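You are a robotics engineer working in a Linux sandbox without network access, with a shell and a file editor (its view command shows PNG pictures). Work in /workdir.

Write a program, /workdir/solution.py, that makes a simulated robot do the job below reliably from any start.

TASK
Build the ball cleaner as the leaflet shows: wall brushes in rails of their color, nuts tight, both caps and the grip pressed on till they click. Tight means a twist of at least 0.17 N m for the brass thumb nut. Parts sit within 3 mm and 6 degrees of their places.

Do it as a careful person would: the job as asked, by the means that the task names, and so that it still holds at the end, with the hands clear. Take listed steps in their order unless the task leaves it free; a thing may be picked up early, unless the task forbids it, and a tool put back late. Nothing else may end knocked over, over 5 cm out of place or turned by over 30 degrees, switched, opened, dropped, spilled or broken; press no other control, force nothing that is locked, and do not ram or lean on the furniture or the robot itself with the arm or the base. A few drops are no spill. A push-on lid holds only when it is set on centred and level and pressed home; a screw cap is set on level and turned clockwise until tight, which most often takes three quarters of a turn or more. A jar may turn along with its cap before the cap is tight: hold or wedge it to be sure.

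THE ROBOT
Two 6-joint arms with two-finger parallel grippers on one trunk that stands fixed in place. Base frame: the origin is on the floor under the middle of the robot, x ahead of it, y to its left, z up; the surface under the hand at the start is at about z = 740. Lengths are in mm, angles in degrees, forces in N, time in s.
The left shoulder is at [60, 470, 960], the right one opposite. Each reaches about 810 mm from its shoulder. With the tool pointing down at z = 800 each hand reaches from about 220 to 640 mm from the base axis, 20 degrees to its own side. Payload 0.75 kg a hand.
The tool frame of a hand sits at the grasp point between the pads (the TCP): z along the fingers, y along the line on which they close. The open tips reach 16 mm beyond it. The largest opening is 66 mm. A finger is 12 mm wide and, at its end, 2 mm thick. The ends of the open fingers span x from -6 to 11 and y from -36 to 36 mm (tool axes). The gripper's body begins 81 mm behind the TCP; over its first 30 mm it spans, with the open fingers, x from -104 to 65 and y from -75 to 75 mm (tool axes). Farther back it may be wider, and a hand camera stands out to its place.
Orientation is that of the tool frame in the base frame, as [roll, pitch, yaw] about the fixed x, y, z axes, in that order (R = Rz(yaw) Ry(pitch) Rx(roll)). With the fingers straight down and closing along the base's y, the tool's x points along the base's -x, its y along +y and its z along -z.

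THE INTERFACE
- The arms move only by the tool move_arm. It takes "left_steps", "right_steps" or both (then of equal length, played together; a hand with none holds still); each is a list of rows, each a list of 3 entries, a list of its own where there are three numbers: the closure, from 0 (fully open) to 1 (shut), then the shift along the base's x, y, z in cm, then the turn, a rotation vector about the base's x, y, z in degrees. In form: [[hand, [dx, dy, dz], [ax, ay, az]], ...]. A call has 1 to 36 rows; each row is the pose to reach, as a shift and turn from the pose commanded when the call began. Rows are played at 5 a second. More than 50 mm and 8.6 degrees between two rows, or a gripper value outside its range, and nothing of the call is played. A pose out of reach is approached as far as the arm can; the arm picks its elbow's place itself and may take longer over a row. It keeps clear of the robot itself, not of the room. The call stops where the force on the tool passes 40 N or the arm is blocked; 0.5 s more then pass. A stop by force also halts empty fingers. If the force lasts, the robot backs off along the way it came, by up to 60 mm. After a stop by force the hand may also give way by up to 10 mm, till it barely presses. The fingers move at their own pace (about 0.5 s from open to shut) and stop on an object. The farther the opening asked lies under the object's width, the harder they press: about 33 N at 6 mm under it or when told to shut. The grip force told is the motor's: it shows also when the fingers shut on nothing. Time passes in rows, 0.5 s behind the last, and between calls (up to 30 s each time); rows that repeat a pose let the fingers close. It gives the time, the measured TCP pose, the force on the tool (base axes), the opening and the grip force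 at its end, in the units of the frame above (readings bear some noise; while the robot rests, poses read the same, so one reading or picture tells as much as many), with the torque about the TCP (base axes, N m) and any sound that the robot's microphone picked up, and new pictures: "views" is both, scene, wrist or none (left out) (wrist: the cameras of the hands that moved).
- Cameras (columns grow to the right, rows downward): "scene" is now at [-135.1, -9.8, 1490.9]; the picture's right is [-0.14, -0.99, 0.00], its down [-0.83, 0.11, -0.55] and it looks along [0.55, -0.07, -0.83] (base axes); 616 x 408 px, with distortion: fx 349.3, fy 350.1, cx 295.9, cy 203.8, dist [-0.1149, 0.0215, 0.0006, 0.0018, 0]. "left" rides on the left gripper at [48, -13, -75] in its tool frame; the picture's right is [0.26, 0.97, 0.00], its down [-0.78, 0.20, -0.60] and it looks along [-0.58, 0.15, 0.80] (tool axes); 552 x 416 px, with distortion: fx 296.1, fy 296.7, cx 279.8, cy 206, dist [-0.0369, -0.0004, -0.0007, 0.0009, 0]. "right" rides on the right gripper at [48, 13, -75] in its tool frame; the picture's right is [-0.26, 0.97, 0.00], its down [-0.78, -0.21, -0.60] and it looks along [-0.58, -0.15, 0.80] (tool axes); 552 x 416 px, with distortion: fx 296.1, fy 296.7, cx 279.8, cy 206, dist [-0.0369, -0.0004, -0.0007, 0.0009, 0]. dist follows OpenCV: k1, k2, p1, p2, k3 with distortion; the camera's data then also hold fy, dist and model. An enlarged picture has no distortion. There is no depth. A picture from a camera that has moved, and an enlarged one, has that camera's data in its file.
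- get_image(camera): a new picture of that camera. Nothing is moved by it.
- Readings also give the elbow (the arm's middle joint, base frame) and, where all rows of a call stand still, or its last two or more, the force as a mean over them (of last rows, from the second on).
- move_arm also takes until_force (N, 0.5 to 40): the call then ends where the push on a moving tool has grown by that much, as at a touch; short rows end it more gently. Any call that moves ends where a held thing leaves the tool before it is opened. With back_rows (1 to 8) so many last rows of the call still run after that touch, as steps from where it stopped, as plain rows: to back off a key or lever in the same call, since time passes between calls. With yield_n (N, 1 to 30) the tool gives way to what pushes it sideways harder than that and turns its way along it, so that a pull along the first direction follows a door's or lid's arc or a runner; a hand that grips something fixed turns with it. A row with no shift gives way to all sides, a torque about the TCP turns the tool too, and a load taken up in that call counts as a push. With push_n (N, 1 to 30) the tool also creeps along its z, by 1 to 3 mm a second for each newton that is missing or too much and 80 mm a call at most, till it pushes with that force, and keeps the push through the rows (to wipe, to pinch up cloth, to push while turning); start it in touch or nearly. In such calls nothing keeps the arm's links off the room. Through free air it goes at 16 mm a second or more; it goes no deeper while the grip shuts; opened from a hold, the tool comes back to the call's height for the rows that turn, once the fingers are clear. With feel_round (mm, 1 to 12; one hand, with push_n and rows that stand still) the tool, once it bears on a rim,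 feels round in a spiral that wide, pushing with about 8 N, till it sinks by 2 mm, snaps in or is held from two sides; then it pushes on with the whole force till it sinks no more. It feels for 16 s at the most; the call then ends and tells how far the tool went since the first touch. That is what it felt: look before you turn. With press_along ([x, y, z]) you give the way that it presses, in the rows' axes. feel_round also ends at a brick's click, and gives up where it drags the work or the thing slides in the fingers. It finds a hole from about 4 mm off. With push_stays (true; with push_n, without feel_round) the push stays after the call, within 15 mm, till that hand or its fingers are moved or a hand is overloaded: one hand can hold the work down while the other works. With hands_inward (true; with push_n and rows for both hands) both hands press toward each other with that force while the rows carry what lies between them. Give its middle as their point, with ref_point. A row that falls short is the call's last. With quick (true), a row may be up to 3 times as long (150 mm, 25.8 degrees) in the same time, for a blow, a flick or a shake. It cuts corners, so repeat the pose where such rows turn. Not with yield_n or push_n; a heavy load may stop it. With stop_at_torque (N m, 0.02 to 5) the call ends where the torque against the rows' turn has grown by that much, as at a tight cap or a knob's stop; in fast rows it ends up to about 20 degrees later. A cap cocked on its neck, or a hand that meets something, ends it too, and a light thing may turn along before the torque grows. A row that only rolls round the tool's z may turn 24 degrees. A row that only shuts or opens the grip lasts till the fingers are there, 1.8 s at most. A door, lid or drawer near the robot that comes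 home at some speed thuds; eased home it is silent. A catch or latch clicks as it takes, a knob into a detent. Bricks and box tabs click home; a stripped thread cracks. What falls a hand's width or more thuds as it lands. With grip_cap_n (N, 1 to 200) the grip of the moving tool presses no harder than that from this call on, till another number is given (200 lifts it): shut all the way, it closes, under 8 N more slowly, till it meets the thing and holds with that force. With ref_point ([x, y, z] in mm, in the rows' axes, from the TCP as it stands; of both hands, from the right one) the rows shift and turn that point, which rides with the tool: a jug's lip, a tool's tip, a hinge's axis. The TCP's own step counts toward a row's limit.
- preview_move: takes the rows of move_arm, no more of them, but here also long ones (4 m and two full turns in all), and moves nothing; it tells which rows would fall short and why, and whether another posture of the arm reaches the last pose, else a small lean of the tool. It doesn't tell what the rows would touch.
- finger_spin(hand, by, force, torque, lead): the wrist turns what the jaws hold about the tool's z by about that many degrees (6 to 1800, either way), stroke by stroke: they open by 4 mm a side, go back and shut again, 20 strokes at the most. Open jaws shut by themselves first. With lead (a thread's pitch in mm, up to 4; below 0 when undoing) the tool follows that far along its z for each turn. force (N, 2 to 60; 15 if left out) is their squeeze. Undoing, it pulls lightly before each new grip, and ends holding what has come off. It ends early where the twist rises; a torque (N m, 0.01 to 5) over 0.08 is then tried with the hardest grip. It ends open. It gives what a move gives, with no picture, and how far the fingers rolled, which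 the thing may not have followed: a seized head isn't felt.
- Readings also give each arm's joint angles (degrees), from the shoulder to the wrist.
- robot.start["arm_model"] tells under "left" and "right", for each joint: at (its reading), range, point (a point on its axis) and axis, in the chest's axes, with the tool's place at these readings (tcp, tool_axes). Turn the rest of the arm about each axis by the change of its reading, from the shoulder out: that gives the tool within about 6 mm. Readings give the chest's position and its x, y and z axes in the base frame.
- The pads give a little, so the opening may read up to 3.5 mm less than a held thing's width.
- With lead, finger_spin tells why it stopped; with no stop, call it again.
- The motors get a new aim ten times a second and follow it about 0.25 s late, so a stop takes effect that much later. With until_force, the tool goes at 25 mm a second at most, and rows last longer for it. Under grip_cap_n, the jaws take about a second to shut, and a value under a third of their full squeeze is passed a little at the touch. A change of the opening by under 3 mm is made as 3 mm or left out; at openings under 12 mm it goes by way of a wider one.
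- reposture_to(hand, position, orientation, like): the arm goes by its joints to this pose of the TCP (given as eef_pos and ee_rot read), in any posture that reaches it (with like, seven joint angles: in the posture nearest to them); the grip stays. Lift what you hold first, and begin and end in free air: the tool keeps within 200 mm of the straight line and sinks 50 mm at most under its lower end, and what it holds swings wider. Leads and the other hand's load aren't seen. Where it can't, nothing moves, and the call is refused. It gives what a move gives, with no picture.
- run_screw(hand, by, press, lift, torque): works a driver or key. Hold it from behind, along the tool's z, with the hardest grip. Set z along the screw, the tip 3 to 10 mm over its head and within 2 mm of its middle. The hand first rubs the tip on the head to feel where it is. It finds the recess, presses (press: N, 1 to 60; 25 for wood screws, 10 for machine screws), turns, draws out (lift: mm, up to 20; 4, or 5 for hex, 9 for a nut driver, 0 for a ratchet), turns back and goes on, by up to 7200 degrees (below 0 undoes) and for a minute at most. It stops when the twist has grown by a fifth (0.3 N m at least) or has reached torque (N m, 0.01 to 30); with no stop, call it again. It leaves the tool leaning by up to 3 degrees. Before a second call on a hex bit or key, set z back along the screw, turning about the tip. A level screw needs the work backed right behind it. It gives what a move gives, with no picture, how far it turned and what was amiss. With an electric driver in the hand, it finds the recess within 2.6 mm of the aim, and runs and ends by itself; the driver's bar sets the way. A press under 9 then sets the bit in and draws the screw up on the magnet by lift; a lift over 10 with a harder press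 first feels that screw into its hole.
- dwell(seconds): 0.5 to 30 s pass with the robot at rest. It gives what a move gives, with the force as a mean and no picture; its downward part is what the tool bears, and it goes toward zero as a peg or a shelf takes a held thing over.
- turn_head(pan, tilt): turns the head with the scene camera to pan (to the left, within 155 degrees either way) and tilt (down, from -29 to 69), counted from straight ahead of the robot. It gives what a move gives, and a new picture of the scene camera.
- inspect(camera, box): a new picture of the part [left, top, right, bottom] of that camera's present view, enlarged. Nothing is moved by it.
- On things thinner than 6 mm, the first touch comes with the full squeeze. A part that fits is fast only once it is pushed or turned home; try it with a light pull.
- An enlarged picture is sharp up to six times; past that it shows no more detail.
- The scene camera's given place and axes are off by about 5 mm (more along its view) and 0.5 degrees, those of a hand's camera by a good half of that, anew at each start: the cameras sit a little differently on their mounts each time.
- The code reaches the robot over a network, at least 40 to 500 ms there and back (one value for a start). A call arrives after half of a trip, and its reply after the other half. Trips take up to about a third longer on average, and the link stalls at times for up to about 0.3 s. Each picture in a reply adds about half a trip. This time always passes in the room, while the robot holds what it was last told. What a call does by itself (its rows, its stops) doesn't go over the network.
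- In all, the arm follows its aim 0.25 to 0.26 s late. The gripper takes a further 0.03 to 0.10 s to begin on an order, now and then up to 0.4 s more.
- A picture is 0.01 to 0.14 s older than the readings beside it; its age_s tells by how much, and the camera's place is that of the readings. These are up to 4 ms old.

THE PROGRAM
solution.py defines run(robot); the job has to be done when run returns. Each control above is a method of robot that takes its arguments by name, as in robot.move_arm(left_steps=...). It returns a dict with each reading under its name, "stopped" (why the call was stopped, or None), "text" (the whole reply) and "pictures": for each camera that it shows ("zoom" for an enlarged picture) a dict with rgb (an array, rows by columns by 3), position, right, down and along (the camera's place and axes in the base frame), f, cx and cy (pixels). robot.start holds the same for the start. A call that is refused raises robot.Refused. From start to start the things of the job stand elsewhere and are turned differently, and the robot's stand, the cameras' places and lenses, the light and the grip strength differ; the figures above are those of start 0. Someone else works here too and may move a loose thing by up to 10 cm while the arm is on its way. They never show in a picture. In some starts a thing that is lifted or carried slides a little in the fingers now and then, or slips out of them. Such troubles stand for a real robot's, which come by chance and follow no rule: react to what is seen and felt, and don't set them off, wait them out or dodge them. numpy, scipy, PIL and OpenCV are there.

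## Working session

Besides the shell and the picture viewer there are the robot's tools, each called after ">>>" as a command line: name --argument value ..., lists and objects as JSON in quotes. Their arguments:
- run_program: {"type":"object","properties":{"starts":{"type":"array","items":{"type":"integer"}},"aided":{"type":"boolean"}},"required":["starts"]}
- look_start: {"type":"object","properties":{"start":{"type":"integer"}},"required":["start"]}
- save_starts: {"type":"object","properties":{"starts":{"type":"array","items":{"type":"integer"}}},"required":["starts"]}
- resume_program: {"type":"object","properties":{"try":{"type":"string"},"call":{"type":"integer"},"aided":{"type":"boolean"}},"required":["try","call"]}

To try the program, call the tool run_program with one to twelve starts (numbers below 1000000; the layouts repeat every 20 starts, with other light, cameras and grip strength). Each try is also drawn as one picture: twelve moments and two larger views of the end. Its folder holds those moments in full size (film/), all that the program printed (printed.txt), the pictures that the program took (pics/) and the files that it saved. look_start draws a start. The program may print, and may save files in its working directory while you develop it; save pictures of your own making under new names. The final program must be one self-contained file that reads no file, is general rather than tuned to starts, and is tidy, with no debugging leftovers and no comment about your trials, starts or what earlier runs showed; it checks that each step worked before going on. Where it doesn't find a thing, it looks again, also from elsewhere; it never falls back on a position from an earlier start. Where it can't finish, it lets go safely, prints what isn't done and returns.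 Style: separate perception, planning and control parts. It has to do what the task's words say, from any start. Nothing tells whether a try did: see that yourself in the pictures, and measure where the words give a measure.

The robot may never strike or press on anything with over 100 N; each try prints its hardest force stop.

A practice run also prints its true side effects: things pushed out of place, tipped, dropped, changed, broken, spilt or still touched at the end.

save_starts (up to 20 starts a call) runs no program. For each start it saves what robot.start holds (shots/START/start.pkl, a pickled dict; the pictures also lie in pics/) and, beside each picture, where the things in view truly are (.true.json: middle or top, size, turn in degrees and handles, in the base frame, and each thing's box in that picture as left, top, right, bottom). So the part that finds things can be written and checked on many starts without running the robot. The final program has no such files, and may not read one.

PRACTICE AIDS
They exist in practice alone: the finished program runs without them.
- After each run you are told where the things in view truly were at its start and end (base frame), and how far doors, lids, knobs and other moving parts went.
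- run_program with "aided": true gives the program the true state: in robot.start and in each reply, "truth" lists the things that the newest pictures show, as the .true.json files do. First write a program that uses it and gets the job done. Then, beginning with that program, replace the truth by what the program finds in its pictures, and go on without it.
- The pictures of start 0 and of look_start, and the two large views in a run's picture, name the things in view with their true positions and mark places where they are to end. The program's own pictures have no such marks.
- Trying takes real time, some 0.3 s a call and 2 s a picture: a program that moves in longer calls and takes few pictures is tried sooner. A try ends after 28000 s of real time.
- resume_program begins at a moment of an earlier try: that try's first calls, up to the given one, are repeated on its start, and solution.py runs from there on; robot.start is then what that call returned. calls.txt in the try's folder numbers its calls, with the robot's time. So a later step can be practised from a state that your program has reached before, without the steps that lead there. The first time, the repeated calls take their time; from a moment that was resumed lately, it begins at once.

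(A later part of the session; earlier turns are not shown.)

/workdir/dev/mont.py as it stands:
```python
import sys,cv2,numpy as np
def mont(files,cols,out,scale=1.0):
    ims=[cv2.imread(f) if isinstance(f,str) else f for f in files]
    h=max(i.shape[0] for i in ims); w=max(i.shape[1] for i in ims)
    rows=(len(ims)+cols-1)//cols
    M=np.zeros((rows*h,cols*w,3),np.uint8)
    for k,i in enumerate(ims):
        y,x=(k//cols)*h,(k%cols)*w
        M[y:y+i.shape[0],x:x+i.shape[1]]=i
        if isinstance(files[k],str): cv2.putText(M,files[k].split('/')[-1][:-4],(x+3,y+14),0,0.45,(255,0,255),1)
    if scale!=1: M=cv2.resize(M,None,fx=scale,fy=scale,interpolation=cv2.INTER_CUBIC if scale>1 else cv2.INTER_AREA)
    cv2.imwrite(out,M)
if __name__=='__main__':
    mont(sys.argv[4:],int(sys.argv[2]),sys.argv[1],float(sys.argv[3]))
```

```bash
cd /workdir && awk "/STEP bushing/{f=1} /STEP crank/{f=0} f" runs/029_start376/say.txt | grep -E "fit|LOWERED|MISHAP|TRUTH" | cut -c1-170 | head -90
```

```text
[508 808.9]   fit left board+ share 0.75 n 188 twist [ 2.  -0.3 -0.8 -0.1 -1.   0.1] 0.1s 
[508 808.9]   fit left bushing share 0.86 n 103 twist [-0.8 -0.2  1.1 -0.   0.   0. ] 0.0s 
[510 810.5]   fit left board+ share 0.67 n 187 twist [ 0.9  0.4  0.3 -0.1 -0.1  0.1] 0.1s 
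[510 810.5]   fit left bushing share 0.81 n 103 twist [-0.4 -0.1  0.8 -0.1  0.1  0. ] 0.0s 
[515 815.7]   fit left bushing share 0.82 n 86 twist [ 0.7  0.   0.9 -0.3 -0.2 -0.1] 0.1s 
[517 823.1]   fit left tub+ share 0.67 n 80 twist [-0.7 -1.2 -0.3 -0.2 -0.1 -0.8] 0.1s 
[517 823.1]   fit left lid share 0.63 n 108 twist [ 0.1 -0.  -0.3 -0.  -0.2 -0.2] 0.0s 
[517 823.1]   fit left bushing share 0.79 n 85 twist [-0.1 -0.3  1.6 -0.1 -1.4  0.1] 0.0s 
[519 824.9]   fit left tub+ share 0.61 n 59 twist [ 0.3 -0.2  0.1 -0.2  0.  -0. ] 0.1s 
[519 824.9]   fit left lid share 0.39 n 89 twist [ 0.3  0.1 -0.3  0.   0.1 -0.3] 0.0s REJECTED
[519 824.9]   fit left bushing share 0.79 n 87 twist [ 0.  -0.  -0.5 -0.   0.1 -0. ] 0.0s 
[528 835.8]   LOWERED bushing [-0.1 -1.2  6.1] [ 0.3  0.1 -0.2] F [ 1.7 -2.5  8.7]
[530 838.0]   LOWERED bushing [ 0.4 -0.8  6.1] [ 0.3  0.3 -0.2] F [ 1.7 -4.1  8.8]
[532 840.2]   LOWERED bushing [ 0.7 -1.3  6.3] [0.4 0.4 0.1] F [-0.2  0.3  8.6]
[534 841.2]   fit left tub+ share 0.51 n 48 twist [ 0.3 -0.6 -0.5 -0.1 -0.1 -0. ] 0.1s 
[534 841.2]   fit left lid share 0.47 n 58 twist [-0.1  0.3 -0.3  0.   0.  -0.1] 0.0s 
[534 841.2]   fit left bushing share 0.82 n 73 twist [-0.1 -0.  -0.4 -0.1  0.5 -0. ] 0.0s 
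[535 842.7]   LOWERED bushing [ 0.2 -1.5  6.4] [ 0.3  0.6 -0.1] F [ 1.4 -4.9 11. ]
[537 844.8]   LOWERED bushing [-0.3 -0.6  6.6] [ 0.3  0.1 -0.1] F [-3.3  8.1  6.1]
[539 847.0]   LOWERED bushing [ 0.2 -1.6  6.4] [ 0.4  0.2 -0.1] F [-0.7  2.9  7.5]
[541 848.0]   fit left tub+ share 0.57 n 46 twist [ 0.2 -0.2  0.6 -0.  -0.  -0. ] 0.1s 
[541 848.0]   fit left lid share 0.40 n 58 twist [ 0.1  0.   0.  -0.  -0.  -0.2] 0.0s 
[541 848.0]   fit left bushing share 0.76 n 76 twist [-0.2 -0.1  0.1 -0.2  0.2  0. ] 0.0s 
[542 849.5]   LOWERED bushing [-0.  -1.6  5.9] [ 0.4  0.1 -0. ] F [ 2.3 -3.9  8.7]
[544 851.9]   LOWERED bushing [-0.3 -0.8  6. ] [ 0.4  0.1 -0. ] F [-1.8  3.   4.8]
[546 854.1]   LOWERED bushing [ 0.4 -1.3  5.9] [ 0.4  0.4 -0. ] F [ 1.1 -1.6  8.3]
[548 855.1]   fit left tub+ share 0.45 n 45 twist [-0.2 -0.  -0.4  0.1  0.1  0. ] 0.1s 
[548 855.1]   fit left lid share 0.33 n 58 twist [ 0.2 -0.6  1.  -0.3 -0.2 -0.4] 0.0s REJECTED
[548 855.1]   fit left bushing share 0.79 n 75 twist [ 0.1 -0.1 -0.  -0.2 -0.2  0. ] 0.0s 
[549 856.6]   LOWERED bushing [ 0.5 -1.4  6. ] [ 0.3  0.2 -0.1] F [ 0.8 -2.4  9.1]
[551 858.8]   LOWERED bushing [ 0.9 -2.1  6. ] [0.5 0.4 0.1] F [ 2.2 -4.2 10.2]
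[553 860.9]   LOWERED bushing [ 0.4 -1.8  6. ] [0.5 0.3 0. ] F [ 2.6 -4.2  9.7]
[555 861.9]   fit left tub+ share 0.53 n 46 twist [ 0.1 -0.4  0.2 -0.   0.  -0.2] 0.1s 
[555 861.9]   fit left lid share 0.44 n 57 twist [ 0.1 -0.2  0.4 -0.2 -0.1 -0.2] 0.0s 
[555 861.9]   fit left bushing share 0.80 n 73 twist [ 0.1 -0.   0.1 -0.1 -0.2  0. ] 0.0s 
[556 863.4]   LOWERED bushing [ 0.7 -1.   5.6] [0.2 0.1 0.1] F [ 0.6 -1.6  8.1]
[558 865.6]   LOWERED bushing [ 0.7 -1.5  5.6] [ 0.4  0.3 -0.1] F [ 1.7 -4.1  9.3]
[560 867.8]   LOWERED bushing [ 0.9 -1.1  5.4] [ 0.4  0.3 -0.1] F [ 3.  -4.4 10.2]
[562 868.8]   fit left tub+ share 0.55 n 48 twist [ 0.3  0.2 -0.1 -0.   0.   0.1] 0.1s 
[562 868.8]   fit left lid share 0.45 n 59 twist [-0.1  0.1 -0.1  0.1  0.1  0.1] 0.0s 
[562 868.8]   fit left bushing share 0.80 n 72 twist [ 0.1 -0.   0.   0.  -0.1  0. ] 0.0s 
[563 870.3]   LOWERED bushing [ 0.6 -1.8  5.9] [0.4 0.4 0. ] F [ 1.7 -1.5  8.2]
[565 872.5]   LOWERED bushing [ 0.5 -1.5  5.9] [ 0.2  0.2 -0. ] F [ 2.5 -4.1  8.4]
[567 874.6]   LOWERED bushing [ 0.7 -0.8  5.6] [ 0.4  0.4 -0. ] F [-1.1  2.1  7.6]
[567 874.6] MISHAP the bushing does not go in
[570 882.6]   fit scene tub+ share 0.66 n 255 twist [-0.3 -1.8  3.2 -0.1 -0.   0. ] 0.1s 
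[571 882.6]   fit scene board share 0.64 n 307 twist [-1.   3.  -2.4 -0.3 -0.1  0.2] 0.1s 
[572 882.6]   fit scene board+ share 0.75 n 689 twist [-1.7  0.2 -2.8 -0.4 -0.   0.1] 0.2s 
[572 882.6]   fit scene crank share 0.78 n 219 twist [ 1.4 -0.5 -1.3  0.  -0.  -0.1] 0.1s 
[572 882.6]   fit scene grip share 0.83 n 104 twist [-3.1  1.9 -3.9 -0.   0.  -0. ] 0.0s 
[572 882.6]   fit scene shaft cap share 0.86 n 59 twist [-3.1  0.9 -3.3 -0.1 -0.1 -0. ] 0.0s 
[574 889.4]   fit left tub+ share 0.64 n 88 twist [-0.2 -0.6 -0.6 -0.  -0.1 -0.2] 0.1s 
[574 889.4]   fit left lid share 0.53 n 102 twist [-0.1  0.  -0.3 -0.1  0.2 -0. ] 0.0s 
[574 889.4]   fit left bushing share 0.85 n 86 twist [ 0.3  0.   0.   0.2 -0.5  0. ] 0.0s 
[576 891.1]   fit left tub+ share 0.56 n 62 twist [-0.   0.1  0.2  0.1 -0.2  0.2] 0.1s 
[576 891.1]   fit left lid share 0.43 n 96 twist [ 0.3  0.  -0.2  0.1  0.  -0.1] 0.0s 
[576 891.1]   fit left bushing share 0.83 n 86 twist [ 0.   0.  -0.1  0.1  0.  -0. ] 0.0s 
[584 900.8]   LOWERED bushing [ 1.  -2.1  5.9] [0.6 0.1 0.1] F [ 2.6 -2.6 11.6]
[586 902.9]   LOWERED bushing [ 1.  -2.2  5.8] [0.6 0.2 0. ] F [ 0.5 -2.1  9.9]
[588 905.1]   LOWERED bushing [ 0.9 -2.   5.9] [0.5 0.3 0. ] F [ 1.  -1.6  8.5]
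[590 906.1]   fit left tub+ share 0.43 n 19 twist [ 0.6 -1.3  0.4 -0.2 -0.1  0.3] 0.1s 
[590 906.1]   fit left lid share 0.33 n 50 twist [ 0.2  0.6 -1.2  0.1  0.1  0.3] 0.0s REJECTED
[590 906.1]   fit left bushing share 0.83 n 68 twist [-0.1  0.  -0.1  0.2  0.6 -0. ] 0.0s 
[592 908.7]   LOWERED bushing [-0.  -2.   5.5] [ 0.5  0.2 -0.2] F [-0.6 -2.5 10.4]
[594 910.9]   LOWERED bushing [ 0.3 -0.8  5.1] [ 0.4  0.1 -0. ] F [-1.7  1.4  7.1]
[596 913.1]   LOWERED bushing [ 0.6 -1.1  5.1] [ 0.4  0.2 -0. ] F [ 0.6 -0.8  8.7]
[598 914.1]   fit left tub+ share 0.38 n 27 twist [-0.1  1.1 -0.8  0.3  0.1  0.1] 0.1s REJECTED
[598 914.1]   fit left lid share 0.20 n 47 twist [-0.   0.5 -0.6  0.1 -0.   0.4] 0.0s REJECTED
[598 914.1]   fit left bushing share 0.83 n 70 twist [ 0.1  0.   0.   0.  -0.2  0. ] 0.0s 
[599 914.1]   fit scene tub+ share 0.64 n 186 twist [-1.1  0.2  1.7  0.   0.   0.1] 0.1s 
[599 914.1]   fit scene lid share 0.80 n 163 twist [-0.1  0.   0.7  0.2  0.1 -0.1] 0.1s 
[599 914.1]   fit scene bushing share 0.00 n 0 twist [0. 0. 0. 0. 0. 0.] 0.0s REJECTED
[600 915.9]   LOWERED bushing [ 0.4 -1.5  5.1] [0.5 0.  0. ] F [ 0.2 -0.2  7.3]
[602 918.1]   LOWERED bushing [ 0.7 -1.4  5.3] [0.4 0.1 0. ] F [ 2.  -2.3  8.5]
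[604 920.3]   LOWERED bushing [ 1.1 -1.4  5. ] [0.5 0.1 0. ] F [ 2.  -4.3 10.8]
[606 921.2]   fit left tub+ share 0.30 n 23 twist [-0.9  0.7 -0.8  0.1  0.2  0.5] 0.1s REJECTED
[606 921.2]   fit left lid share 0.24 n 56 twist [ 0.7  0.4 -0.7  0.1 -0.1 -0.5] 0.0s REJECTED
[606 921.2]   fit left bushing share 0.82 n 73 twist [ 0.   0.   0.   0.1 -0.1 -0. ] 0.0s 
[607 922.7]   LOWERED bushing [ 0.7 -1.1  5.1] [0.5 0.  0. ] F [ 2.8 -4.2  8.8]
[609 924.9]   LOWERED bushing [ 0.9 -1.7  5.2] [ 0.7  0.2 -0.1] F [-1.1  2.2  8.1]
[611 927.0]   LOWERED bushing [ 0.7 -0.2  4.9] [ 0.3  0.1 -0.1] F [ 1.6 -2.9 10.5]
[613 928.0]   fit left tub+ share 0.00 n 11 twist [0. 0. 0. 0. 0. 0.] 0.1s REJECTED
[613 928.0]   fit left lid share 0.19 n 53 twist [ 1.2  0.4 -0.5  0.  -0.1 -0.3] 0.0s REJECTED
[613 928.0]   fit left bushing share 0.83 n 69 twist [-0.  -0.   0.1  0.1 -0.  -0. ] 0.0s 
[614 929.5]   LOWERED bushing [ 0.8 -0.5  5. ] [ 0.4  0.2 -0.1] F [ 2.8 -4.5  9.6]
[616 931.7]   LOWERED bushing [ 0.3 -1.5  5.5] [ 0.5  0.  -0.1] F [ 2.4 -2.   8.5]
[618 933.9]   LOWERED bushing [ 0.7 -0.5  5.1] [0.4 0.1 0. ] F [-1.6  7.   7. ]
[620 934.8]   fit left tub+ share 0.41 n 19 twist [ 0.1 -0.2  0.2 -0.1 -0.   0.2] 0.1s REJECTED
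[620 934.8]   fit left lid share 0.30 n 52 twist [ 0.7  0.5 -1.2  0.1  0.1 -0.4] 0.0s REJECTED
[620 934.8]   fit left bushing share 0.83 n 69 twist [-0.   0.   0.   0.1  0.1  0. ] 0.0s 
```

```bash
cd /workdir && awk "/STEP bushing/{f=1} /STEP crank/{f=0} f" runs/029_start376/say.txt | grep -E "LOWERED|MISHAP|TRUTH|before" | cut -c1-170 | tail -36; awk "/STEP bushing/{f=1} /STEP crank/{f=0} f" runs/029_start376/say.txt | sed -n 32,62p | cut -c1-150; python3 dev/mont.py /tmp/m.png 3 0.55 runs/029_start376/o_519_left.jpg runs/029_start376/o_541_left.jpg runs/029_start376/o_613_left.jpg
```

```text
[614 929.5]   LOWERED bushing [ 0.8 -0.5  5. ] [ 0.4  0.2 -0.1] F [ 2.8 -4.5  9.6]
[615 930.5]   before lower [ 0.3 -0.2  7.6 -0.1 -0.2 -0.1] aside [0. 0.]
[616 931.7]   LOWERED bushing [ 0.3 -1.5  5.5] [ 0.5  0.  -0.1] F [ 2.4 -2.   8.5]
[617 932.7]   before lower [-0.4 -1.2  6.  -0.2  0.  -0.1] aside [0. 0.]
[618 933.9]   LOWERED bushing [ 0.7 -0.5  5.1] [0.4 0.1 0. ] F [-1.6  7.   7. ]
[620 934.8]   before lower [-0.5 -0.8  7.1  0.   0.1  0.1] aside [0. 0.]
[621 936.3]   LOWERED bushing [ 0.9 -0.7  4.9] [0.4 0.2 0.1] F [1.  0.3 8.4]
[622 937.3]   before lower [ 0.4  0.1  7.2 -0.1 -0.2  0.1] aside [0. 0.]
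[623 938.6]   LOWERED bushing [ 0.5 -2.   5.3] [0.6 0.  0. ] F [ 2.4 -4.2  8.7]
[624 939.6]   before lower [-0.  -0.4  8.5 -0.1  0.  -0.1] aside [0. 0.]
[625 940.8]   LOWERED bushing [ 0.6 -0.2  5.3] [ 0.2  0.1 -0. ] F [-0.8  3.9  5.7]
[625 940.8] MISHAP the bushing does not go in
[635 958.6]   before lower [ 0.4  0.4 47.2  0.  -0.  -0.4] aside [0. 0.]
[642 967.3]   LOWERED bushing [ 0.4 -2.2  6. ] [ 0.6  0.4 -0. ] F [ 2.2 -5.  10.5]
[643 968.2]   before lower [ 0.6  0.1  9.9  0.  -0.   0.1] aside [0. 0.]
[644 969.4]   LOWERED bushing [-0.1 -1.   6.3] [ 0.4  0.3 -0. ] F [ 0.4 -2.7  7.4]
[645 970.6]   before lower [ 0.6 -0.4  6.9  0.  -0.  -0. ] aside [0. 0.]
[646 971.8]   LOWERED bushing [ 0.2 -1.5  5.9] [ 0.5  0.4 -0. ] F [ 1.7 -3.6  9.9]
[648 972.8]   before lower [ 0.9 -0.8  6.7 -0.2  0.3 -0.1] aside [0. 0.]
[649 974.3]   LOWERED bushing [ 0.4 -1.5  6. ] [ 0.2  0.6 -0. ] F [-4.4  9.4  5. ]
[650 975.3]   before lower [ 0.5  0.2  7.9 -0.1  0.  -0.1] aside [0. 0.]
[651 976.5]   LOWERED bushing [ 0.  -1.9  6. ] [ 0.3  0.3 -0. ] F [ 1.3 -2.9  8.9]
[652 977.5]   before lower [-0.   0.6  8.7  0.2  0.1 -0. ] aside [0. 0.]
[654 979.9]   LOWERED bushing [ 0.3 -0.8  6.1] [ 0.2  0.2 -0. ] F [-2.8  4.6  8.5]
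[656 980.9]   before lower [ 0.4  0.   9.6 -0.3 -0.5  0.1] aside [0. 0.]
[658 983.6]   LOWERED bushing [ 1.  -1.7  5.7] [0.4 0.4 0. ] F [ 0.3 -3.  10.7]
[659 984.6]   before lower [-0.2 -0.1  7.9 -0.1 -0.   0. ] aside [0. 0.]
[660 985.8]   LOWERED bushing [ 1.  -1.7  5.7] [0.4 0.4 0. ] F [ 1.9 -4.4  9.8]
[661 986.8]   before lower [-0.1  0.1  7.5  0.  -0.   0. ] aside [0. 0.]
[662 987.9]   LOWERED bushing [ 0.8 -1.8  5.8] [0.5 0.4 0. ] F [ 1.4 -1.5  8.8]
[665 988.9]   before lower [ 0.4 -0.5  7.4 -0.   0.2 -0. ] aside [0. 0.]
[666 990.9]   LOWERED bushing [ 0.6 -1.3  5.7] [ 0.5  0.5 -0. ] F [ 0.5 -2.9  8.7]
[667 991.9]   before lower [ 0.2 -0.6  5.8 -0.   0.1 -0. ] aside [0. 0.]
[669 994.2]   LOWERED bushing [ 0.4 -0.4  0. ] [ 0.2  0.2 -0. ] F [ 1.7 -4.1  7.5]
[672 997.4]    TRUTH rotor [ 0.  -0.3 40. ] -1.0 {'tilt': 0, 'foot_top_z': [780.0, 868.0]}
[672 997.4]    TRUTH bushing [ 0.   0.3 82.5] 160.0 {'tilt': 0, 'foot_top_z': [823.0, 842.0]}
[527 834.6] move l by [ 0.4  0.3 -7. ] off [-0.2 -0.4  1.3] Fz 1.7 w 28.8 C
[528 835.8] move l by [ 0.2  0.5 -7. ] off [ 0.  -1.1  5.7] Fz 8.7 w 28.8 C
[528 835.8]   LOWERED bushing [-0.1 -1.2  6.1] [ 0.3  0.1 -0.2] F [ 1.7 -2.5  8.7]
[529 836.8] move l by [-0.1  1.1  2.5] off [-0.2 -0.2  1.1] Fz -2.3 w 28.8
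[529 836.8]   before lower [ 0.1  0.2  9.7 -0.2 -0.  -0.2] aside [0. 0.]
[530 838.0] move l by [ 0.2  0.3 -7. ] off [ 0.4 -0.6  3.3] Fz 8.8 w 28.8 C
[530 838.0]   LOWERED bushing [ 0.4 -0.8  6.1] [ 0.3  0.3 -0.2] F [ 1.7 -4.1  8.8]
[531 839.0] move l by [-0.5  0.6  2.5] off [-0.1  0.3 -1.4] Fz -1.7 w 28.8
[531 839.0]   before lower [ 0.2 -0.3  7.2 -0.1  0.1  0.1] aside [0. 0.]
[532 840.2] move l by [ 0.2 -0.3 -7. ] off [ 0.7 -1.   6.1] Fz 8.6 w 28.8 C
[532 840.2]   LOWERED bushing [ 0.7 -1.3  6.3] [0.4 0.4 0.1] F [-0.2  0.3  8.6]
[533 841.2] move l by [-0.8  1.   2.5] off [-0.2  0.3 -1.4] Fz -1.8 w 28.8
[534 841.2]   fit left tub+ share 0.51 n 48 twist [ 0.3 -0.6 -0.5 -0.1 -0.1 -0. ] 0.1s 
[534 841.2]   fit left lid share 0.47 n 58 twist [-0.1  0.3 -0.3  0.   0.  -0.1] 0.0s 
[534 841.2]   fit left bushing share 0.82 n 73 twist [-0.1 -0.  -0.4 -0.1  0.5 -0. ] 0.0s 
[534 841.2]   before lower [ 0.3 -0.5  7.8 -0.3  0.6 -0.1] aside [0. 0.]
[535 842.7] move l by [ 0.5 -0.4 -7. ] off [ 0.2 -1.2  5.5] Fz 11.0 w 28.8 C
[535 842.7]   LOWERED bushing [ 0.2 -1.5  6.4] [ 0.3  0.6 -0.1] F [ 1.4 -4.9 11. ]
[536 843.7] move l by [-0.2  1.2  2.5] off [-0.8  0.2 -1. ] Fz 0.1 w 28.8
[536 843.7]   before lower [ 0.8 -0.   7.9  0.   0.1 -0.2] aside [0. 0.]
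[537 844.8] move l by [ 0.9 -0.2 -7. ] off [-0.2 -0.5  5.7] Fz 6.1 w 28.8 C
[537 844.8]   LOWERED bushing [-0.3 -0.6  6.6] [ 0.3  0.1 -0.1] F [-3.3  8.1  6.1]
[538 845.8] move l by [0.2 0.5 2.5] off [-0.6  0.7 -2.2] Fz -0.7 w 28.8
[538 845.8]   before lower [ 0.8 -0.6  6.9 -0.1 -0.1 -0.1] aside [0. 0.]
[539 847.0] move l by [ 0.6 -0.7 -7. ] off [ 0.4 -1.4  6.5] Fz 7.5 w 28.8 C
[539 847.0]   LOWERED bushing [ 0.2 -1.6  6.4] [ 0.4  0.2 -0.1] F [-0.7  2.9  7.5]
[540 848.0] move l by [-0.4  1.3  2.5] off [-0.3 -0.2  0.5] Fz -2.2 w 28.8
[541 848.0]   fit left tub+ share 0.57 n 46 twist [ 0.2 -0.2  0.6 -0.  -0.  -0. ] 0.1s 
[541 848.0]   fit left lid share 0.40 n 58 twist [ 0.1  0.   0.  -0.  -0.  -0.2] 0.0s 
[541 848.0]   fit left bushing share 0.76 n 76 twist [-0.2 -0.1  0.1 -0.2  0.2  0. ] 0.0s 
[541 848.0]   before lower [ 0.5  0.1  8.9 -0.3  0.   0.2] aside [0. 0.]
```

View /tmp/m.png

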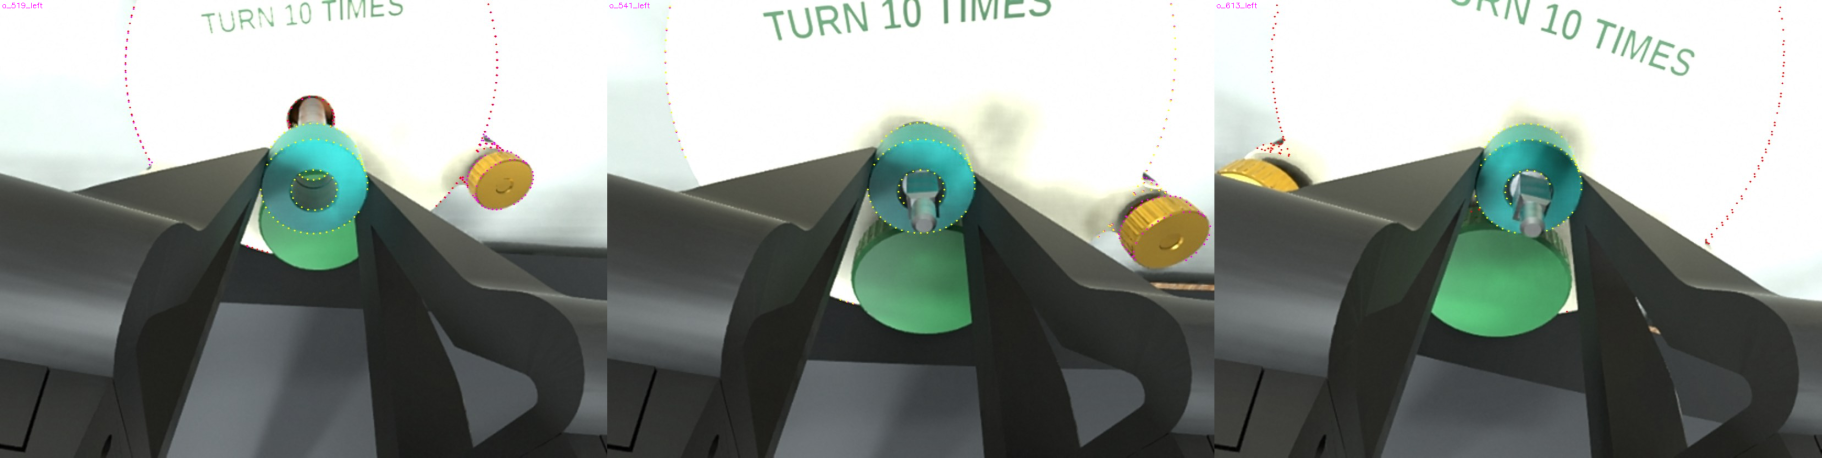

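```bash
cd /workdir && sed -n '/^\[246 /,/^\[368 /p' runs/029_start345/say.txt | grep -E "fit|LOWERED|MISHAP|TRUTH|before" | cut -c1-150 | sed -n '5,200p' | awk 'NR<45 || NR>118'; echo; awk "/STEP grip/{f=1} /STEP shaft/{f=0} f" runs/029_start397/say.txt | grep -E "fit|LOWERED|MISHAP|TRUTH|before" | cut -c1-150 | awk 'NR>8 && NR<42 || NR>76'
```

```text
[248 391.8]   fit right nut share 0.76 n 57 twist [ 0.3 -0.   0.4 -0.1  0.   0. ] 0.0s 
[251 395.0]   fit right board+ share 0.74 n 112 twist [-1.4 -0.1  0.5 -0.1 -0.1 -0.2] 0.1s 
[251 395.0]   fit right nut share 0.73 n 76 twist [-0.2  0.1 -0.2  0.  -0.4  0. ] 0.0s 
[256 401.2]   fit right nut share 0.79 n 64 twist [-0.4 -0.  -1.2 -0.5 -1.  -0.1] 0.1s 
[258 407.1]   fit right tub+ share 0.59 n 160 twist [-1.4 -3.   1.4 -0.6 -0.1 -0.2] 0.2s 
[258 407.1]   fit right nut share 0.86 n 62 twist [ 0.   0.2 -0.3  0.2  0.  -0. ] 0.0s 
[260 409.1]   fit right tub+ share 0.49 n 169 twist [-0.3  0.4  0.   0.1  0.2 -0. ] 0.1s 
[260 409.1]   fit right nut share 0.87 n 63 twist [ 0.   0.   0.   0.   0.1 -0. ] 0.0s 
[261 410.8]   before lower [-0.6 -1.2 16.6 -0.2  0.   0. ] aside [0. 0.]
[263 413.4]   LOWERED nut [ 0.4  1.9 13.5] [ 0.1  0.7 -0. ] F [-5.3 -4.9  7.4]
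[265 415.9]   before lower [ 0.8 -0.1 16.8  0.1  0.   0.2] aside [-0.2 -0.8]
[266 417.2]   LOWERED nut [ 0.5  0.3 13.5] [ 0.2  0.4 -0.1] F [ 0.8 -0.2  5.3]
[268 419.7]   before lower [ 0.9 -0.1 16.6 -0.2 -0.1 -0.3] aside [-0.3 -0.9]
[269 421.0]   LOWERED nut [ 0.7 -0.  13.4] [ 0.2  0.2 -0.1] F [ 1.1 -0.3  4.7]
[271 422.4]   fit right tub+ share 0.49 n 149 twist [-0.5  1.2 -0.2  0.3  0.3 -0.1] 0.1s 
[271 422.4]   fit right nut share 0.88 n 63 twist [ 0.   0.   0.   0.1  0.  -0. ] 0.0s 
[272 424.0]   before lower [ 0.2  1.2 17.6  0.2  0.1 -0.2] aside [ 0.3 -0.8]
[273 425.3]   LOWERED nut [ 0.8 -0.  14. ] [ 0.3  0.2 -0. ] F [-1.  -1.8  5. ]
[275 427.8]   before lower [ 0.6 -0.5 16.9  0.1 -0.2 -0. ] aside [-1.2 -0.2]
[276 429.1]   LOWERED nut [-0.6  1.  14.2] [0.3 0.4 0.1] F [ 1.6 -0.1  5.8]
[278 431.8]   before lower [ 1.3 -1.1 16.7  0.1 -0.  -0.1] aside [-0.4 -1.9]
[279 433.1]   LOWERED nut [-0.6 -0.9 14.1] [0.2 0.4 0.1] F [-1.5 -2.7  5.3]
[281 434.4]   fit right tub+ share 0.50 n 166 twist [ 0.5  0.4 -0.6  0.1 -0.  -0.2] 0.1s 
[281 434.4]   fit right nut share 0.86 n 63 twist [-0.   0.  -0.   0.   0.2 -0. ] 0.0s 
[282 436.1]   before lower [ 0.9  0.7 17.6  0.3 -0.2 -0.2] aside [ 0.3 -0. ]
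[283 437.4]   LOWERED nut [ 0.6 -0.  14.6] [-0.   0.  -0.3] F [-5.8 -4.   5.5]
[285 439.8]   before lower [ 0.9 -1.4 16.2  0.  -0.   0. ] aside [-1.6 -1. ]
[286 441.2]   LOWERED nut [-0.6  0.  14.6] [0.2 0.3 0.1] F [-0.9 -1.9  5.3]
[288 443.6]   before lower [ 1.5  0.3 16.8  0.1 -0.2  0.2] aside [ 0.7 -1.6]
[289 445.0]   LOWERED nut [ 1.8 -0.3 14.7] [ 0.3  0.5 -0.2] F [0.1 0.  5.2]
[291 446.3]   fit right tub+ share 0.51 n 165 twist [-1.2  0.1  0.1  0.1  0.2 -0. ] 0.1s 
[291 446.3]   fit right nut share 0.87 n 63 twist [ 0.  0. -0. -0. -0. -0.] 0.0s 
[292 447.9]   before lower [-0.9 -0.9 17.1 -0.   0.2 -0.2] aside [-0.9  0.5]
[293 449.3]   LOWERED nut [-1.7  1.6 14.9] [-0.   0.3  0.2] F [-5.1 -4.3  5.8]
[295 451.7]   before lower [ 1.7 -2.2 17.9 -0.1 -0.  -0.1] aside [-1.1 -2.3]
[296 453.1]   LOWERED nut [-1.3 -1.8 14.6] [0.  0.1 0. ] F [-5.4 -3.5  6.1]
[298 455.5]   before lower [ 1.4  0.3 16.  -0.5 -0.4  0.1] aside [ 1.2 -0.3]
[299 456.8]   LOWERED nut [ 2.5  0.7 14.7] [ 0.2  0.3 -0.1] F [-0.5 -0.2  5. ]
[301 458.2]   fit right tub+ share 0.49 n 173 twist [ 0.2 -0.5  0.6 -0.1 -0.2 -0. ] 0.1s 
[301 458.2]   fit right nut share 0.86 n 63 twist [ 0.  0.  0.  0.  0. -0.] 0.0s 
[302 459.8]   before lower [-0.8 -1.2 18.8  0.1  0.3 -0.2] aside [-2.1 -0.2]
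[303 461.1]   LOWERED nut [-1.4  0.5 14.3] [-0.1  0.2 -0.2] F [-2.  -0.8  4.8]
[305 463.6]   before lower [ 2.3 -0.7 18.6  0.3  0.1  0.1] aside [ 0.3 -2.6]
[307 466.2]   LOWERED nut [ 1.1 -1.6 14. ] [0.4 0.5 0.1] F [-2.5 -2.3  9. ]

[578 989.8]   fit right tub+ share 0.65 n 101 twist [-0.2 -0.1  0.5 -0.  -0.   0. ] 0.1s 
[578 989.8]   fit right crank share 0.67 n 66 twist [0.3 0.3 0.1 0.1 0.6 0. ] 0.0s 
[578 989.8]   fit right grip share 0.73 n 64 twist [ 0.  -0.1  0.1  0.   0.1 -0. ] 0.0s 
[579 991.6]   before lower [-1.2 -1.  27.   0.1  0.3  0.3] aside [0. 0.]
[581 994.4]   LOWERED grip [ 2.6 -1.3 19.4] [0.2 0.2 0.1] F [ 0.8 -2.8  8.4]
[582 995.5]   before lower [-0.9  0.6 24.9 -0.1  0.5 -0.1] aside [0. 0.]
[583 996.8]   LOWERED grip [ 1.3 -0.9 20.3] [0.2 0.1 0.1] F [-1.3 -2.5  6.3]
[584 998.0]   before lower [-0.5 -0.1 24.8 -0.  -0.1  0.1] aside [0. 0.]
[585 999.3]   LOWERED grip [ 1.5 -0.6 20.4] [ 0.   0.3 -0.2] F [ 0.3 -1.8  7.2]
[587 1000.4]   fit right tub+ share 0.64 n 104 twist [ 0.7  0.1 -0.5  0.1 -0.2 -0. ] 0.1s 
[587 1000.4]   fit right crank share 0.60 n 49 twist [ 0.  -0.2  0.2  0.1  0.4 -0.1] 0.0s 
[587 1000.4]   fit right grip share 0.72 n 64 twist [ 0.1 -0.   0.1  0.1 -0.1 -0. ] 0.0s 
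[587 1000.4]   before lower [-1.   0.1 24.   0.2  0.2 -0.1] aside [0. 0.]
[588 1002.3]   LOWERED grip [ 2.5 -0.8 19.9] [0.2 0.3 0.1] F [ 1.5 -1.5  8.1]
[589 1003.4]   before lower [ 0.9  0.9 22.2 -0.1  0.1  0.1] aside [0. 0.]
[590 1004.7]   LOWERED grip [ 2.6 -1.2 18.9] [0.5 0.5 0. ] F [ 1.4 -2.3 10.2]
[591 1005.9]   before lower [-1.2  2.  21.6  0.2  0.4 -0.1] aside [0. 0.]
[592 1007.2]   LOWERED grip [ 2.  -0.9 18.3] [0.3 0.5 0. ] F [ 1.  -1.7 10.1]
[594 1008.3]   fit right tub+ share 0.66 n 107 twist [-0.1  0.2  0.3  0.1 -0.2 -0. ] 0.1s 
[594 1008.3]   fit right crank share 0.61 n 39 twist [ 0.4 -0.6  0.3  0.   0.4  0.1] 0.0s 
[594 1008.3]   fit right grip share 0.71 n 64 twist [ 0.6  0.1  0.3  0.2 -1.3  0. ] 0.0s 
[594 1008.3]   before lower [ 0.8 -0.5 21.8  0.5 -1.2  0.1] aside [0. 0.]
[595 1010.1]   LOWERED grip [ 2.8 -1.2 18.6] [ 0.3  0.1 -0.3] F [2.7 2.6 6.1]
[596 1011.2]   before lower [-0.8  1.  22.6  0.1  0.4  0. ] aside [0. 0.]
[597 1012.6]   LOWERED grip [ 1.7 -0.8 19.3] [ 0.4 -0.   0. ] F [ 2.1 -0.9 10.5]
[598 1013.7]   before lower [-0.9  1.4 23.2  0.2  0.2  0.1] aside [0. 0.]
[599 1015.0]   LOWERED grip [ 1.3 -0.9 20. ] [0.3 0.3 0. ] F [ 1.5 -2.3  9.9]
[601 1016.1]   fit right tub+ share 0.68 n 90 twist [-0.3  0.2  0.3 -0.1 -0.  -0.1] 0.1s 
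[601 1016.1]   fit right crank share 0.50 n 45 twist [ 0.5 -0.1  0.4 -0.2  0.5  0.3] 0.0s 
[601 1016.1]   fit right grip share 0.74 n 63 twist [0.1 0.  0.2 0.3 0.1 0. ] 0.0s 
[601 1016.1]   before lower [-0.   0.7 21.6  0.7  0.5 -0.3] aside [0. 0.]
[602 1018.0]   LOWERED grip [ 2.4 -1.4 18.7] [ 0.3  0.4 -0.1] F [-3.1 -7.5  8.4]
[603 1019.1]   before lower [ 0.1  1.6 21.9 -0.   0.  -0.1] aside [0. 0.]
[636 1061.7]   LOWERED grip [1.6 0.6 7.1] [0.2 0.6 0.1] F [ 0.4 -3.8  6.7]
[639 1064.9]   fit right tub+ share 0.66 n 113 twist [ 0.6  0.  -0.1  0.  -0.   0.2] 0.2s 
[639 1064.9]   fit right grip share 0.77 n 88 twist [-1.   2.1 -4.2 -1.3  2.2  0.1] 0.1s 
[639 1064.9]   fit right crank share 0.63 n 66 twist [ 0.7  0.9 -1.3 -0.4  0.3  0.9] 0.1s 
[639 1064.9]    TRUTH rotor [ 0.1 -0.8 40. ] 2.0 {'tilt': 2, 'foot_top_z': [779.0, 870.0]}
[639 1064.9]    TRUTH grip [  4.4 -66.3 116. ] 63.0 {'tilt': 7, 'foot_top_z': [853.0, 898.0]}
[641 1067.7]   fit right tub+ share 0.60 n 148 twist [-0.7 -0.7 -0.1  0.  -0.  -0.4] 0.2s 
[641 1067.7]   fit right grip share 0.77 n 86 twist [-0.8  0.5 -0.9 -0.1 -0.1  0.1] 0.0s 
[641 1067.7]   fit right crank share 0.59 n 103 twist [-0.2  1.   0.3  0.3 -0.3  0.6] 0.0s 
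[643 1069.9]   fit right tub+ share 0.61 n 147 twist [-0.2 -0.2  0.3  0.1 -0.1 -0.3] 0.2s 
[643 1069.9]   fit right grip share 0.72 n 93 twist [-0.3  0.1 -0.2  0.   0.2  0. ] 0.1s 
[643 1069.9]   fit right crank share 0.56 n 91 twist [-0.   1.2 -0.7 -0.1 -0.2  0.4] 0.1s 
[654 1086.3]   fit right tub+ share 0.66 n 138 twist [ 0.  -0.6 -0.2  0.1 -0.2 -0.2] 0.1s 
[654 1086.3]   fit right grip share 0.79 n 83 twist [-0.8  1.   0.5 -0.7  2.   1.3] 0.1s 
[654 1086.3]   fit right crank share 0.73 n 102 twist [ 0.3  1.5  0.7  0.8 -0.6  0.7] 0.1s 
[654 1086.3]    TRUTH rotor [ 0.1 -0.6 40. ] 3.0 {'tilt': 2, 'foot_top_z': [779.0, 870.0]}
[654 1086.3]    TRUTH crank [  0.1  -3.3 108. ] 3.0 {'tilt': 9, 'foot_top_z': [840.0, 889.0]}
[654 1086.3]    TRUTH grip [  4.3 -67.3 114. ] 64.0 {'tilt': 9, 'foot_top_z': [851.0, 897.0]}
```

```bash
cd /workdir && sed -n '/^\[320 /,/^\[369 /p' runs/029_start345/say.txt | grep -E "fit|LOWERED|MISHAP|TRUTH" | cut -c1-150 | awk 'NR<22 || NR>36'; python3 dev/mont.py /tmp/m.png 2 0.85 runs/029_start345/o_258_right.jpg runs/029_start345/o_281_right.jpg
```

```text
[320 481.9]   LOWERED nut [-1.3  1.2 14.2] [ 0.3  0.  -0.1] F [ 0.8 -0.6  5. ]
[320 481.9] MISHAP the nut does not go in
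[323 488.0]   fit scene tub+ share 0.58 n 322 twist [-0.7  0.9  2.6  0.   0.1  0.1] 0.2s 
[324 488.0]   fit scene board+ share 0.67 n 414 twist [ 1.9 -0.5 -2.   0.3  0.2  0.1] 0.1s 
[324 488.0]   fit scene bushing share 0.94 n 107 twist [-0.1 -0.1 -0.6  0.   0.   0.1] 0.0s 
[325 488.0]   fit scene board+ share 0.81 n 700 twist [ 1.7  3.  -1.2 -0.1  0.  -0.1] 0.1s 
[325 488.0]   fit scene port cap share 0.91 n 117 twist [ 0.7 -0.   0.9 -0.  -0.   0. ] 0.0s 
[325 488.0]   fit scene crank share 0.84 n 219 twist [ 0.1 -0.1 -0.1 -0.  -0.  -0. ] 0.0s 
[325 488.0]   fit scene grip share 0.81 n 104 twist [-2.   1.2 -2.5  0.  -0.   0. ] 0.0s 
[325 488.0]   fit scene nut share 0.83 n 71 twist [-1.7  0.5 -1.8 -0.   0.  -0. ] 0.0s 
[325 488.0]   fit scene nut share 0.82 n 74 twist [-1.1  0.2 -1.2 -0.   0.   0. ] 0.0s 
[325 488.0]   fit scene shaft cap share 0.86 n 59 twist [-1.3  0.4 -1.6 -0.  -0.1  0. ] 0.0s 
[327 494.4]   fit right tub+ share 0.55 n 175 twist [-1.2  1.9 -0.8  0.3  0.2  0.4] 0.1s 
[327 494.4]   fit right nut share 0.86 n 62 twist [-0.1  0.  -0.1  0.  -0.2  0. ] 0.0s 
[329 496.4]   fit right tub+ share 0.50 n 173 twist [-0.2 -0.7  0.6 -0.   0.2 -0.2] 0.1s 
[329 496.4]   fit right nut share 0.89 n 62 twist [ 0.   0.   0.   0.   0.1 -0. ] 0.0s 
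[331 499.4]   LOWERED nut [ 0.9  1.2 14.8] [ 0.2  0.7 -0. ] F [-0.2 -1.4  6. ]
[335 504.6]   LOWERED nut [ 0.3  1.2 14.5] [ 0.4  0.7 -0.1] F [-3.1 -3.1  8.5]
[338 508.3]   LOWERED nut [-0.5  0.1 14.6] [-0.1  0.2  0.2] F [-1.2 -2.3  6.5]
[340 509.7]   fit right tub+ share 0.48 n 161 twist [ 0.6 -0.7  0.3 -0.1  0.1 -0.1] 0.1s 
[340 509.7]   fit right nut share 0.88 n 62 twist [0.  0.  0.  0.  0.1 0. ] 0.0s 
```

View /tmp/m.png

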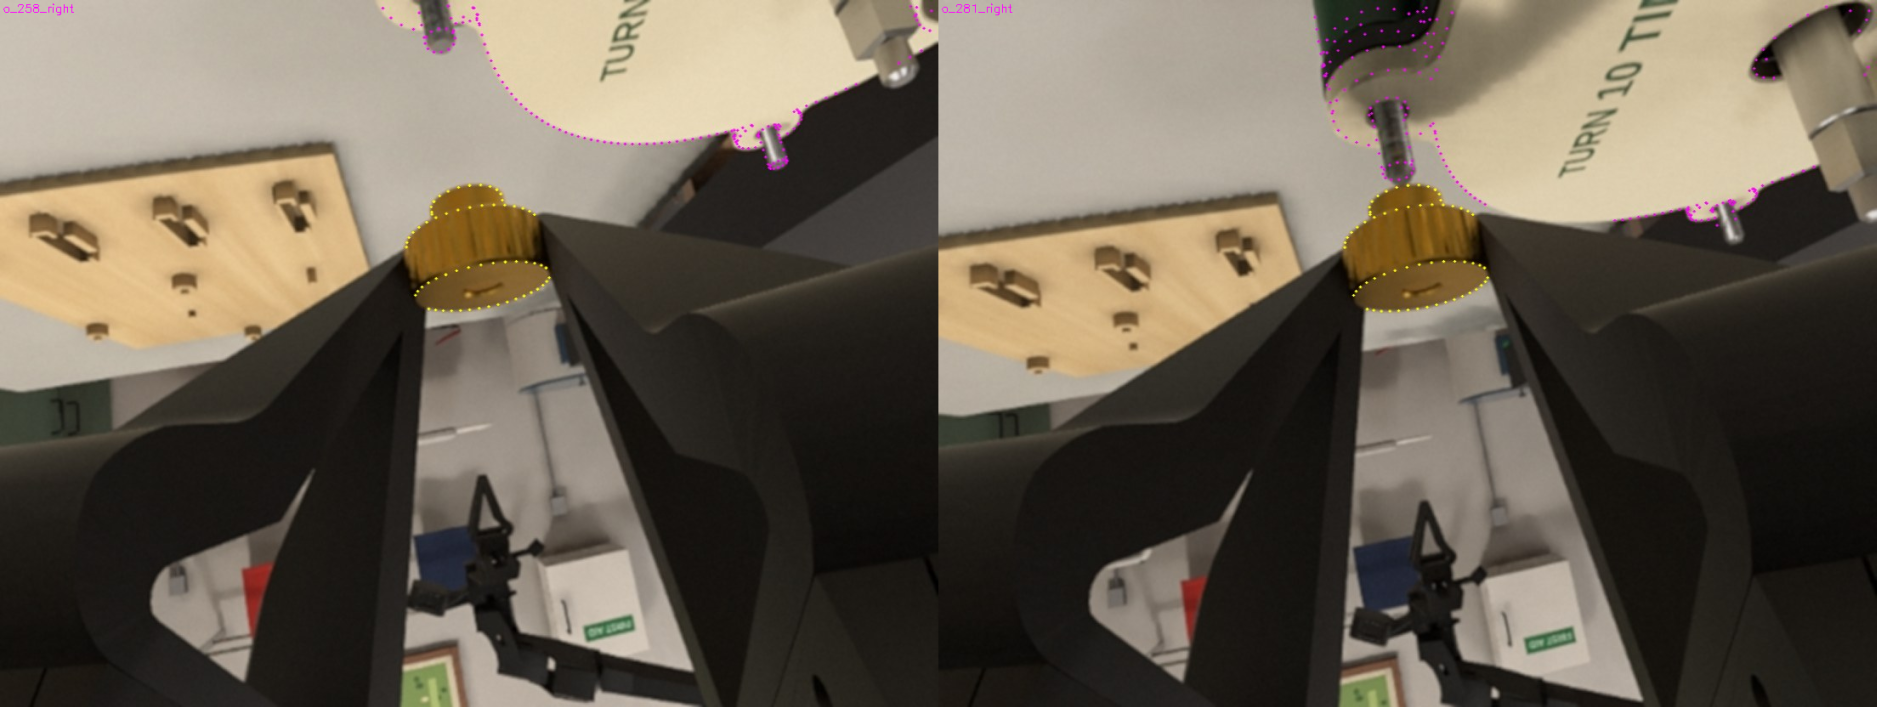

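```bash
cd /workdir && grep -H -B2 "slipped out" runs/*/say.txt | grep -E "slipped|stopped in row" | sed -E 's/runs\/([0-9]+_start[0-9]+)\/say.txt.\[[0-9]+ ([0-9.]+)\]/\1 \2/; s/>> move_arm stopped in (row [0-9]+).*/\1/; s/MISHAP the (.*) slipped.*/   \1/' | paste - - | awk '{$1=$1};1' | cut -c1-110; ls runs | cut -d_ -f1 | uniq -c | tr '\n' ' '; cat dev/y3.py
```

```text
011_start2 162.3 row 10 011_start2 162.3 seal ring
015_start5 312.1 row 3 015_start5 312.1 nut
015_start5 491.1 row 3 015_start5 491.1 nut
015_start9 130.0 row 5 015_start9 130.0 lid
020_start14 291.4 row 5 020_start14 291.4 seal ring
021_start11 898.9 row 4 021_start11 898.9 crank
021_start11 933.1 row 3 021_start11 933.1 crank
021_start2 92.6 row 4 021_start2 92.6 floor brush
023_start102 299.9 row 6 023_start102 299.9 nut
023_start103 300.2 row 6 023_start103 300.2 red wall brush
023_start105 161.4 row 20 023_start105 161.4 seal ring
029_start324 351.7 row 7 029_start324 351.7 seal ring
029_start336 280.1 row 23 029_start336 280.1 seal ring
029_start353 261.1 row 6 029_start353 261.1 rotor
029_start355 506.6 row 5 029_start355 506.6 nut
029_start387 857.9 row 5 029_start387 857.9 crank
029_start387 896.9 row 3 029_start387 896.9 crank
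      1 002       1 003       1 004       1 005       2 006       8 007       2 008       2 009       8 010       6 011       1 012       1 013       6 014      12 015       1 016      12 017       1 018       1 019      12 020      12 021       2 022      12 023      12 029 def main(robot):
    k = layout(robot); job = Job(robot); say('layout', k); CAP[0] = 900
    rng = np.random.default_rng(int(abs(robot.start['left_force'][0] * 1000 + robot.start['right_force'][1] * 100)) + k)
    job.prepare()
    todo = [['red wall brush', 'blue wall brush'] * 2, ['floor brush', 'rotor', 'crank', 'grip', 'shaft cap'], ['seal ring', 'lid', 'nut', 'nut', 'nut', 'port cap', 'bushing']][k % 3]
    Skills.screw = lambda *a: True
    for step in steps(*todo):
        if step.part not in ('floor brush', 'seal ring'): DROPS[step.part] = [int(rng.integers(1, 9))]
        t0 = robot.time
        try:
            job.do(step); print('OK', step.part, round(robot.time - t0))
        except Halt as h:
            say('GIVEN UP', h); print('GIVEN UP', step.part, h); job.wind_up()
    finish(job)
TRIES = 6
```

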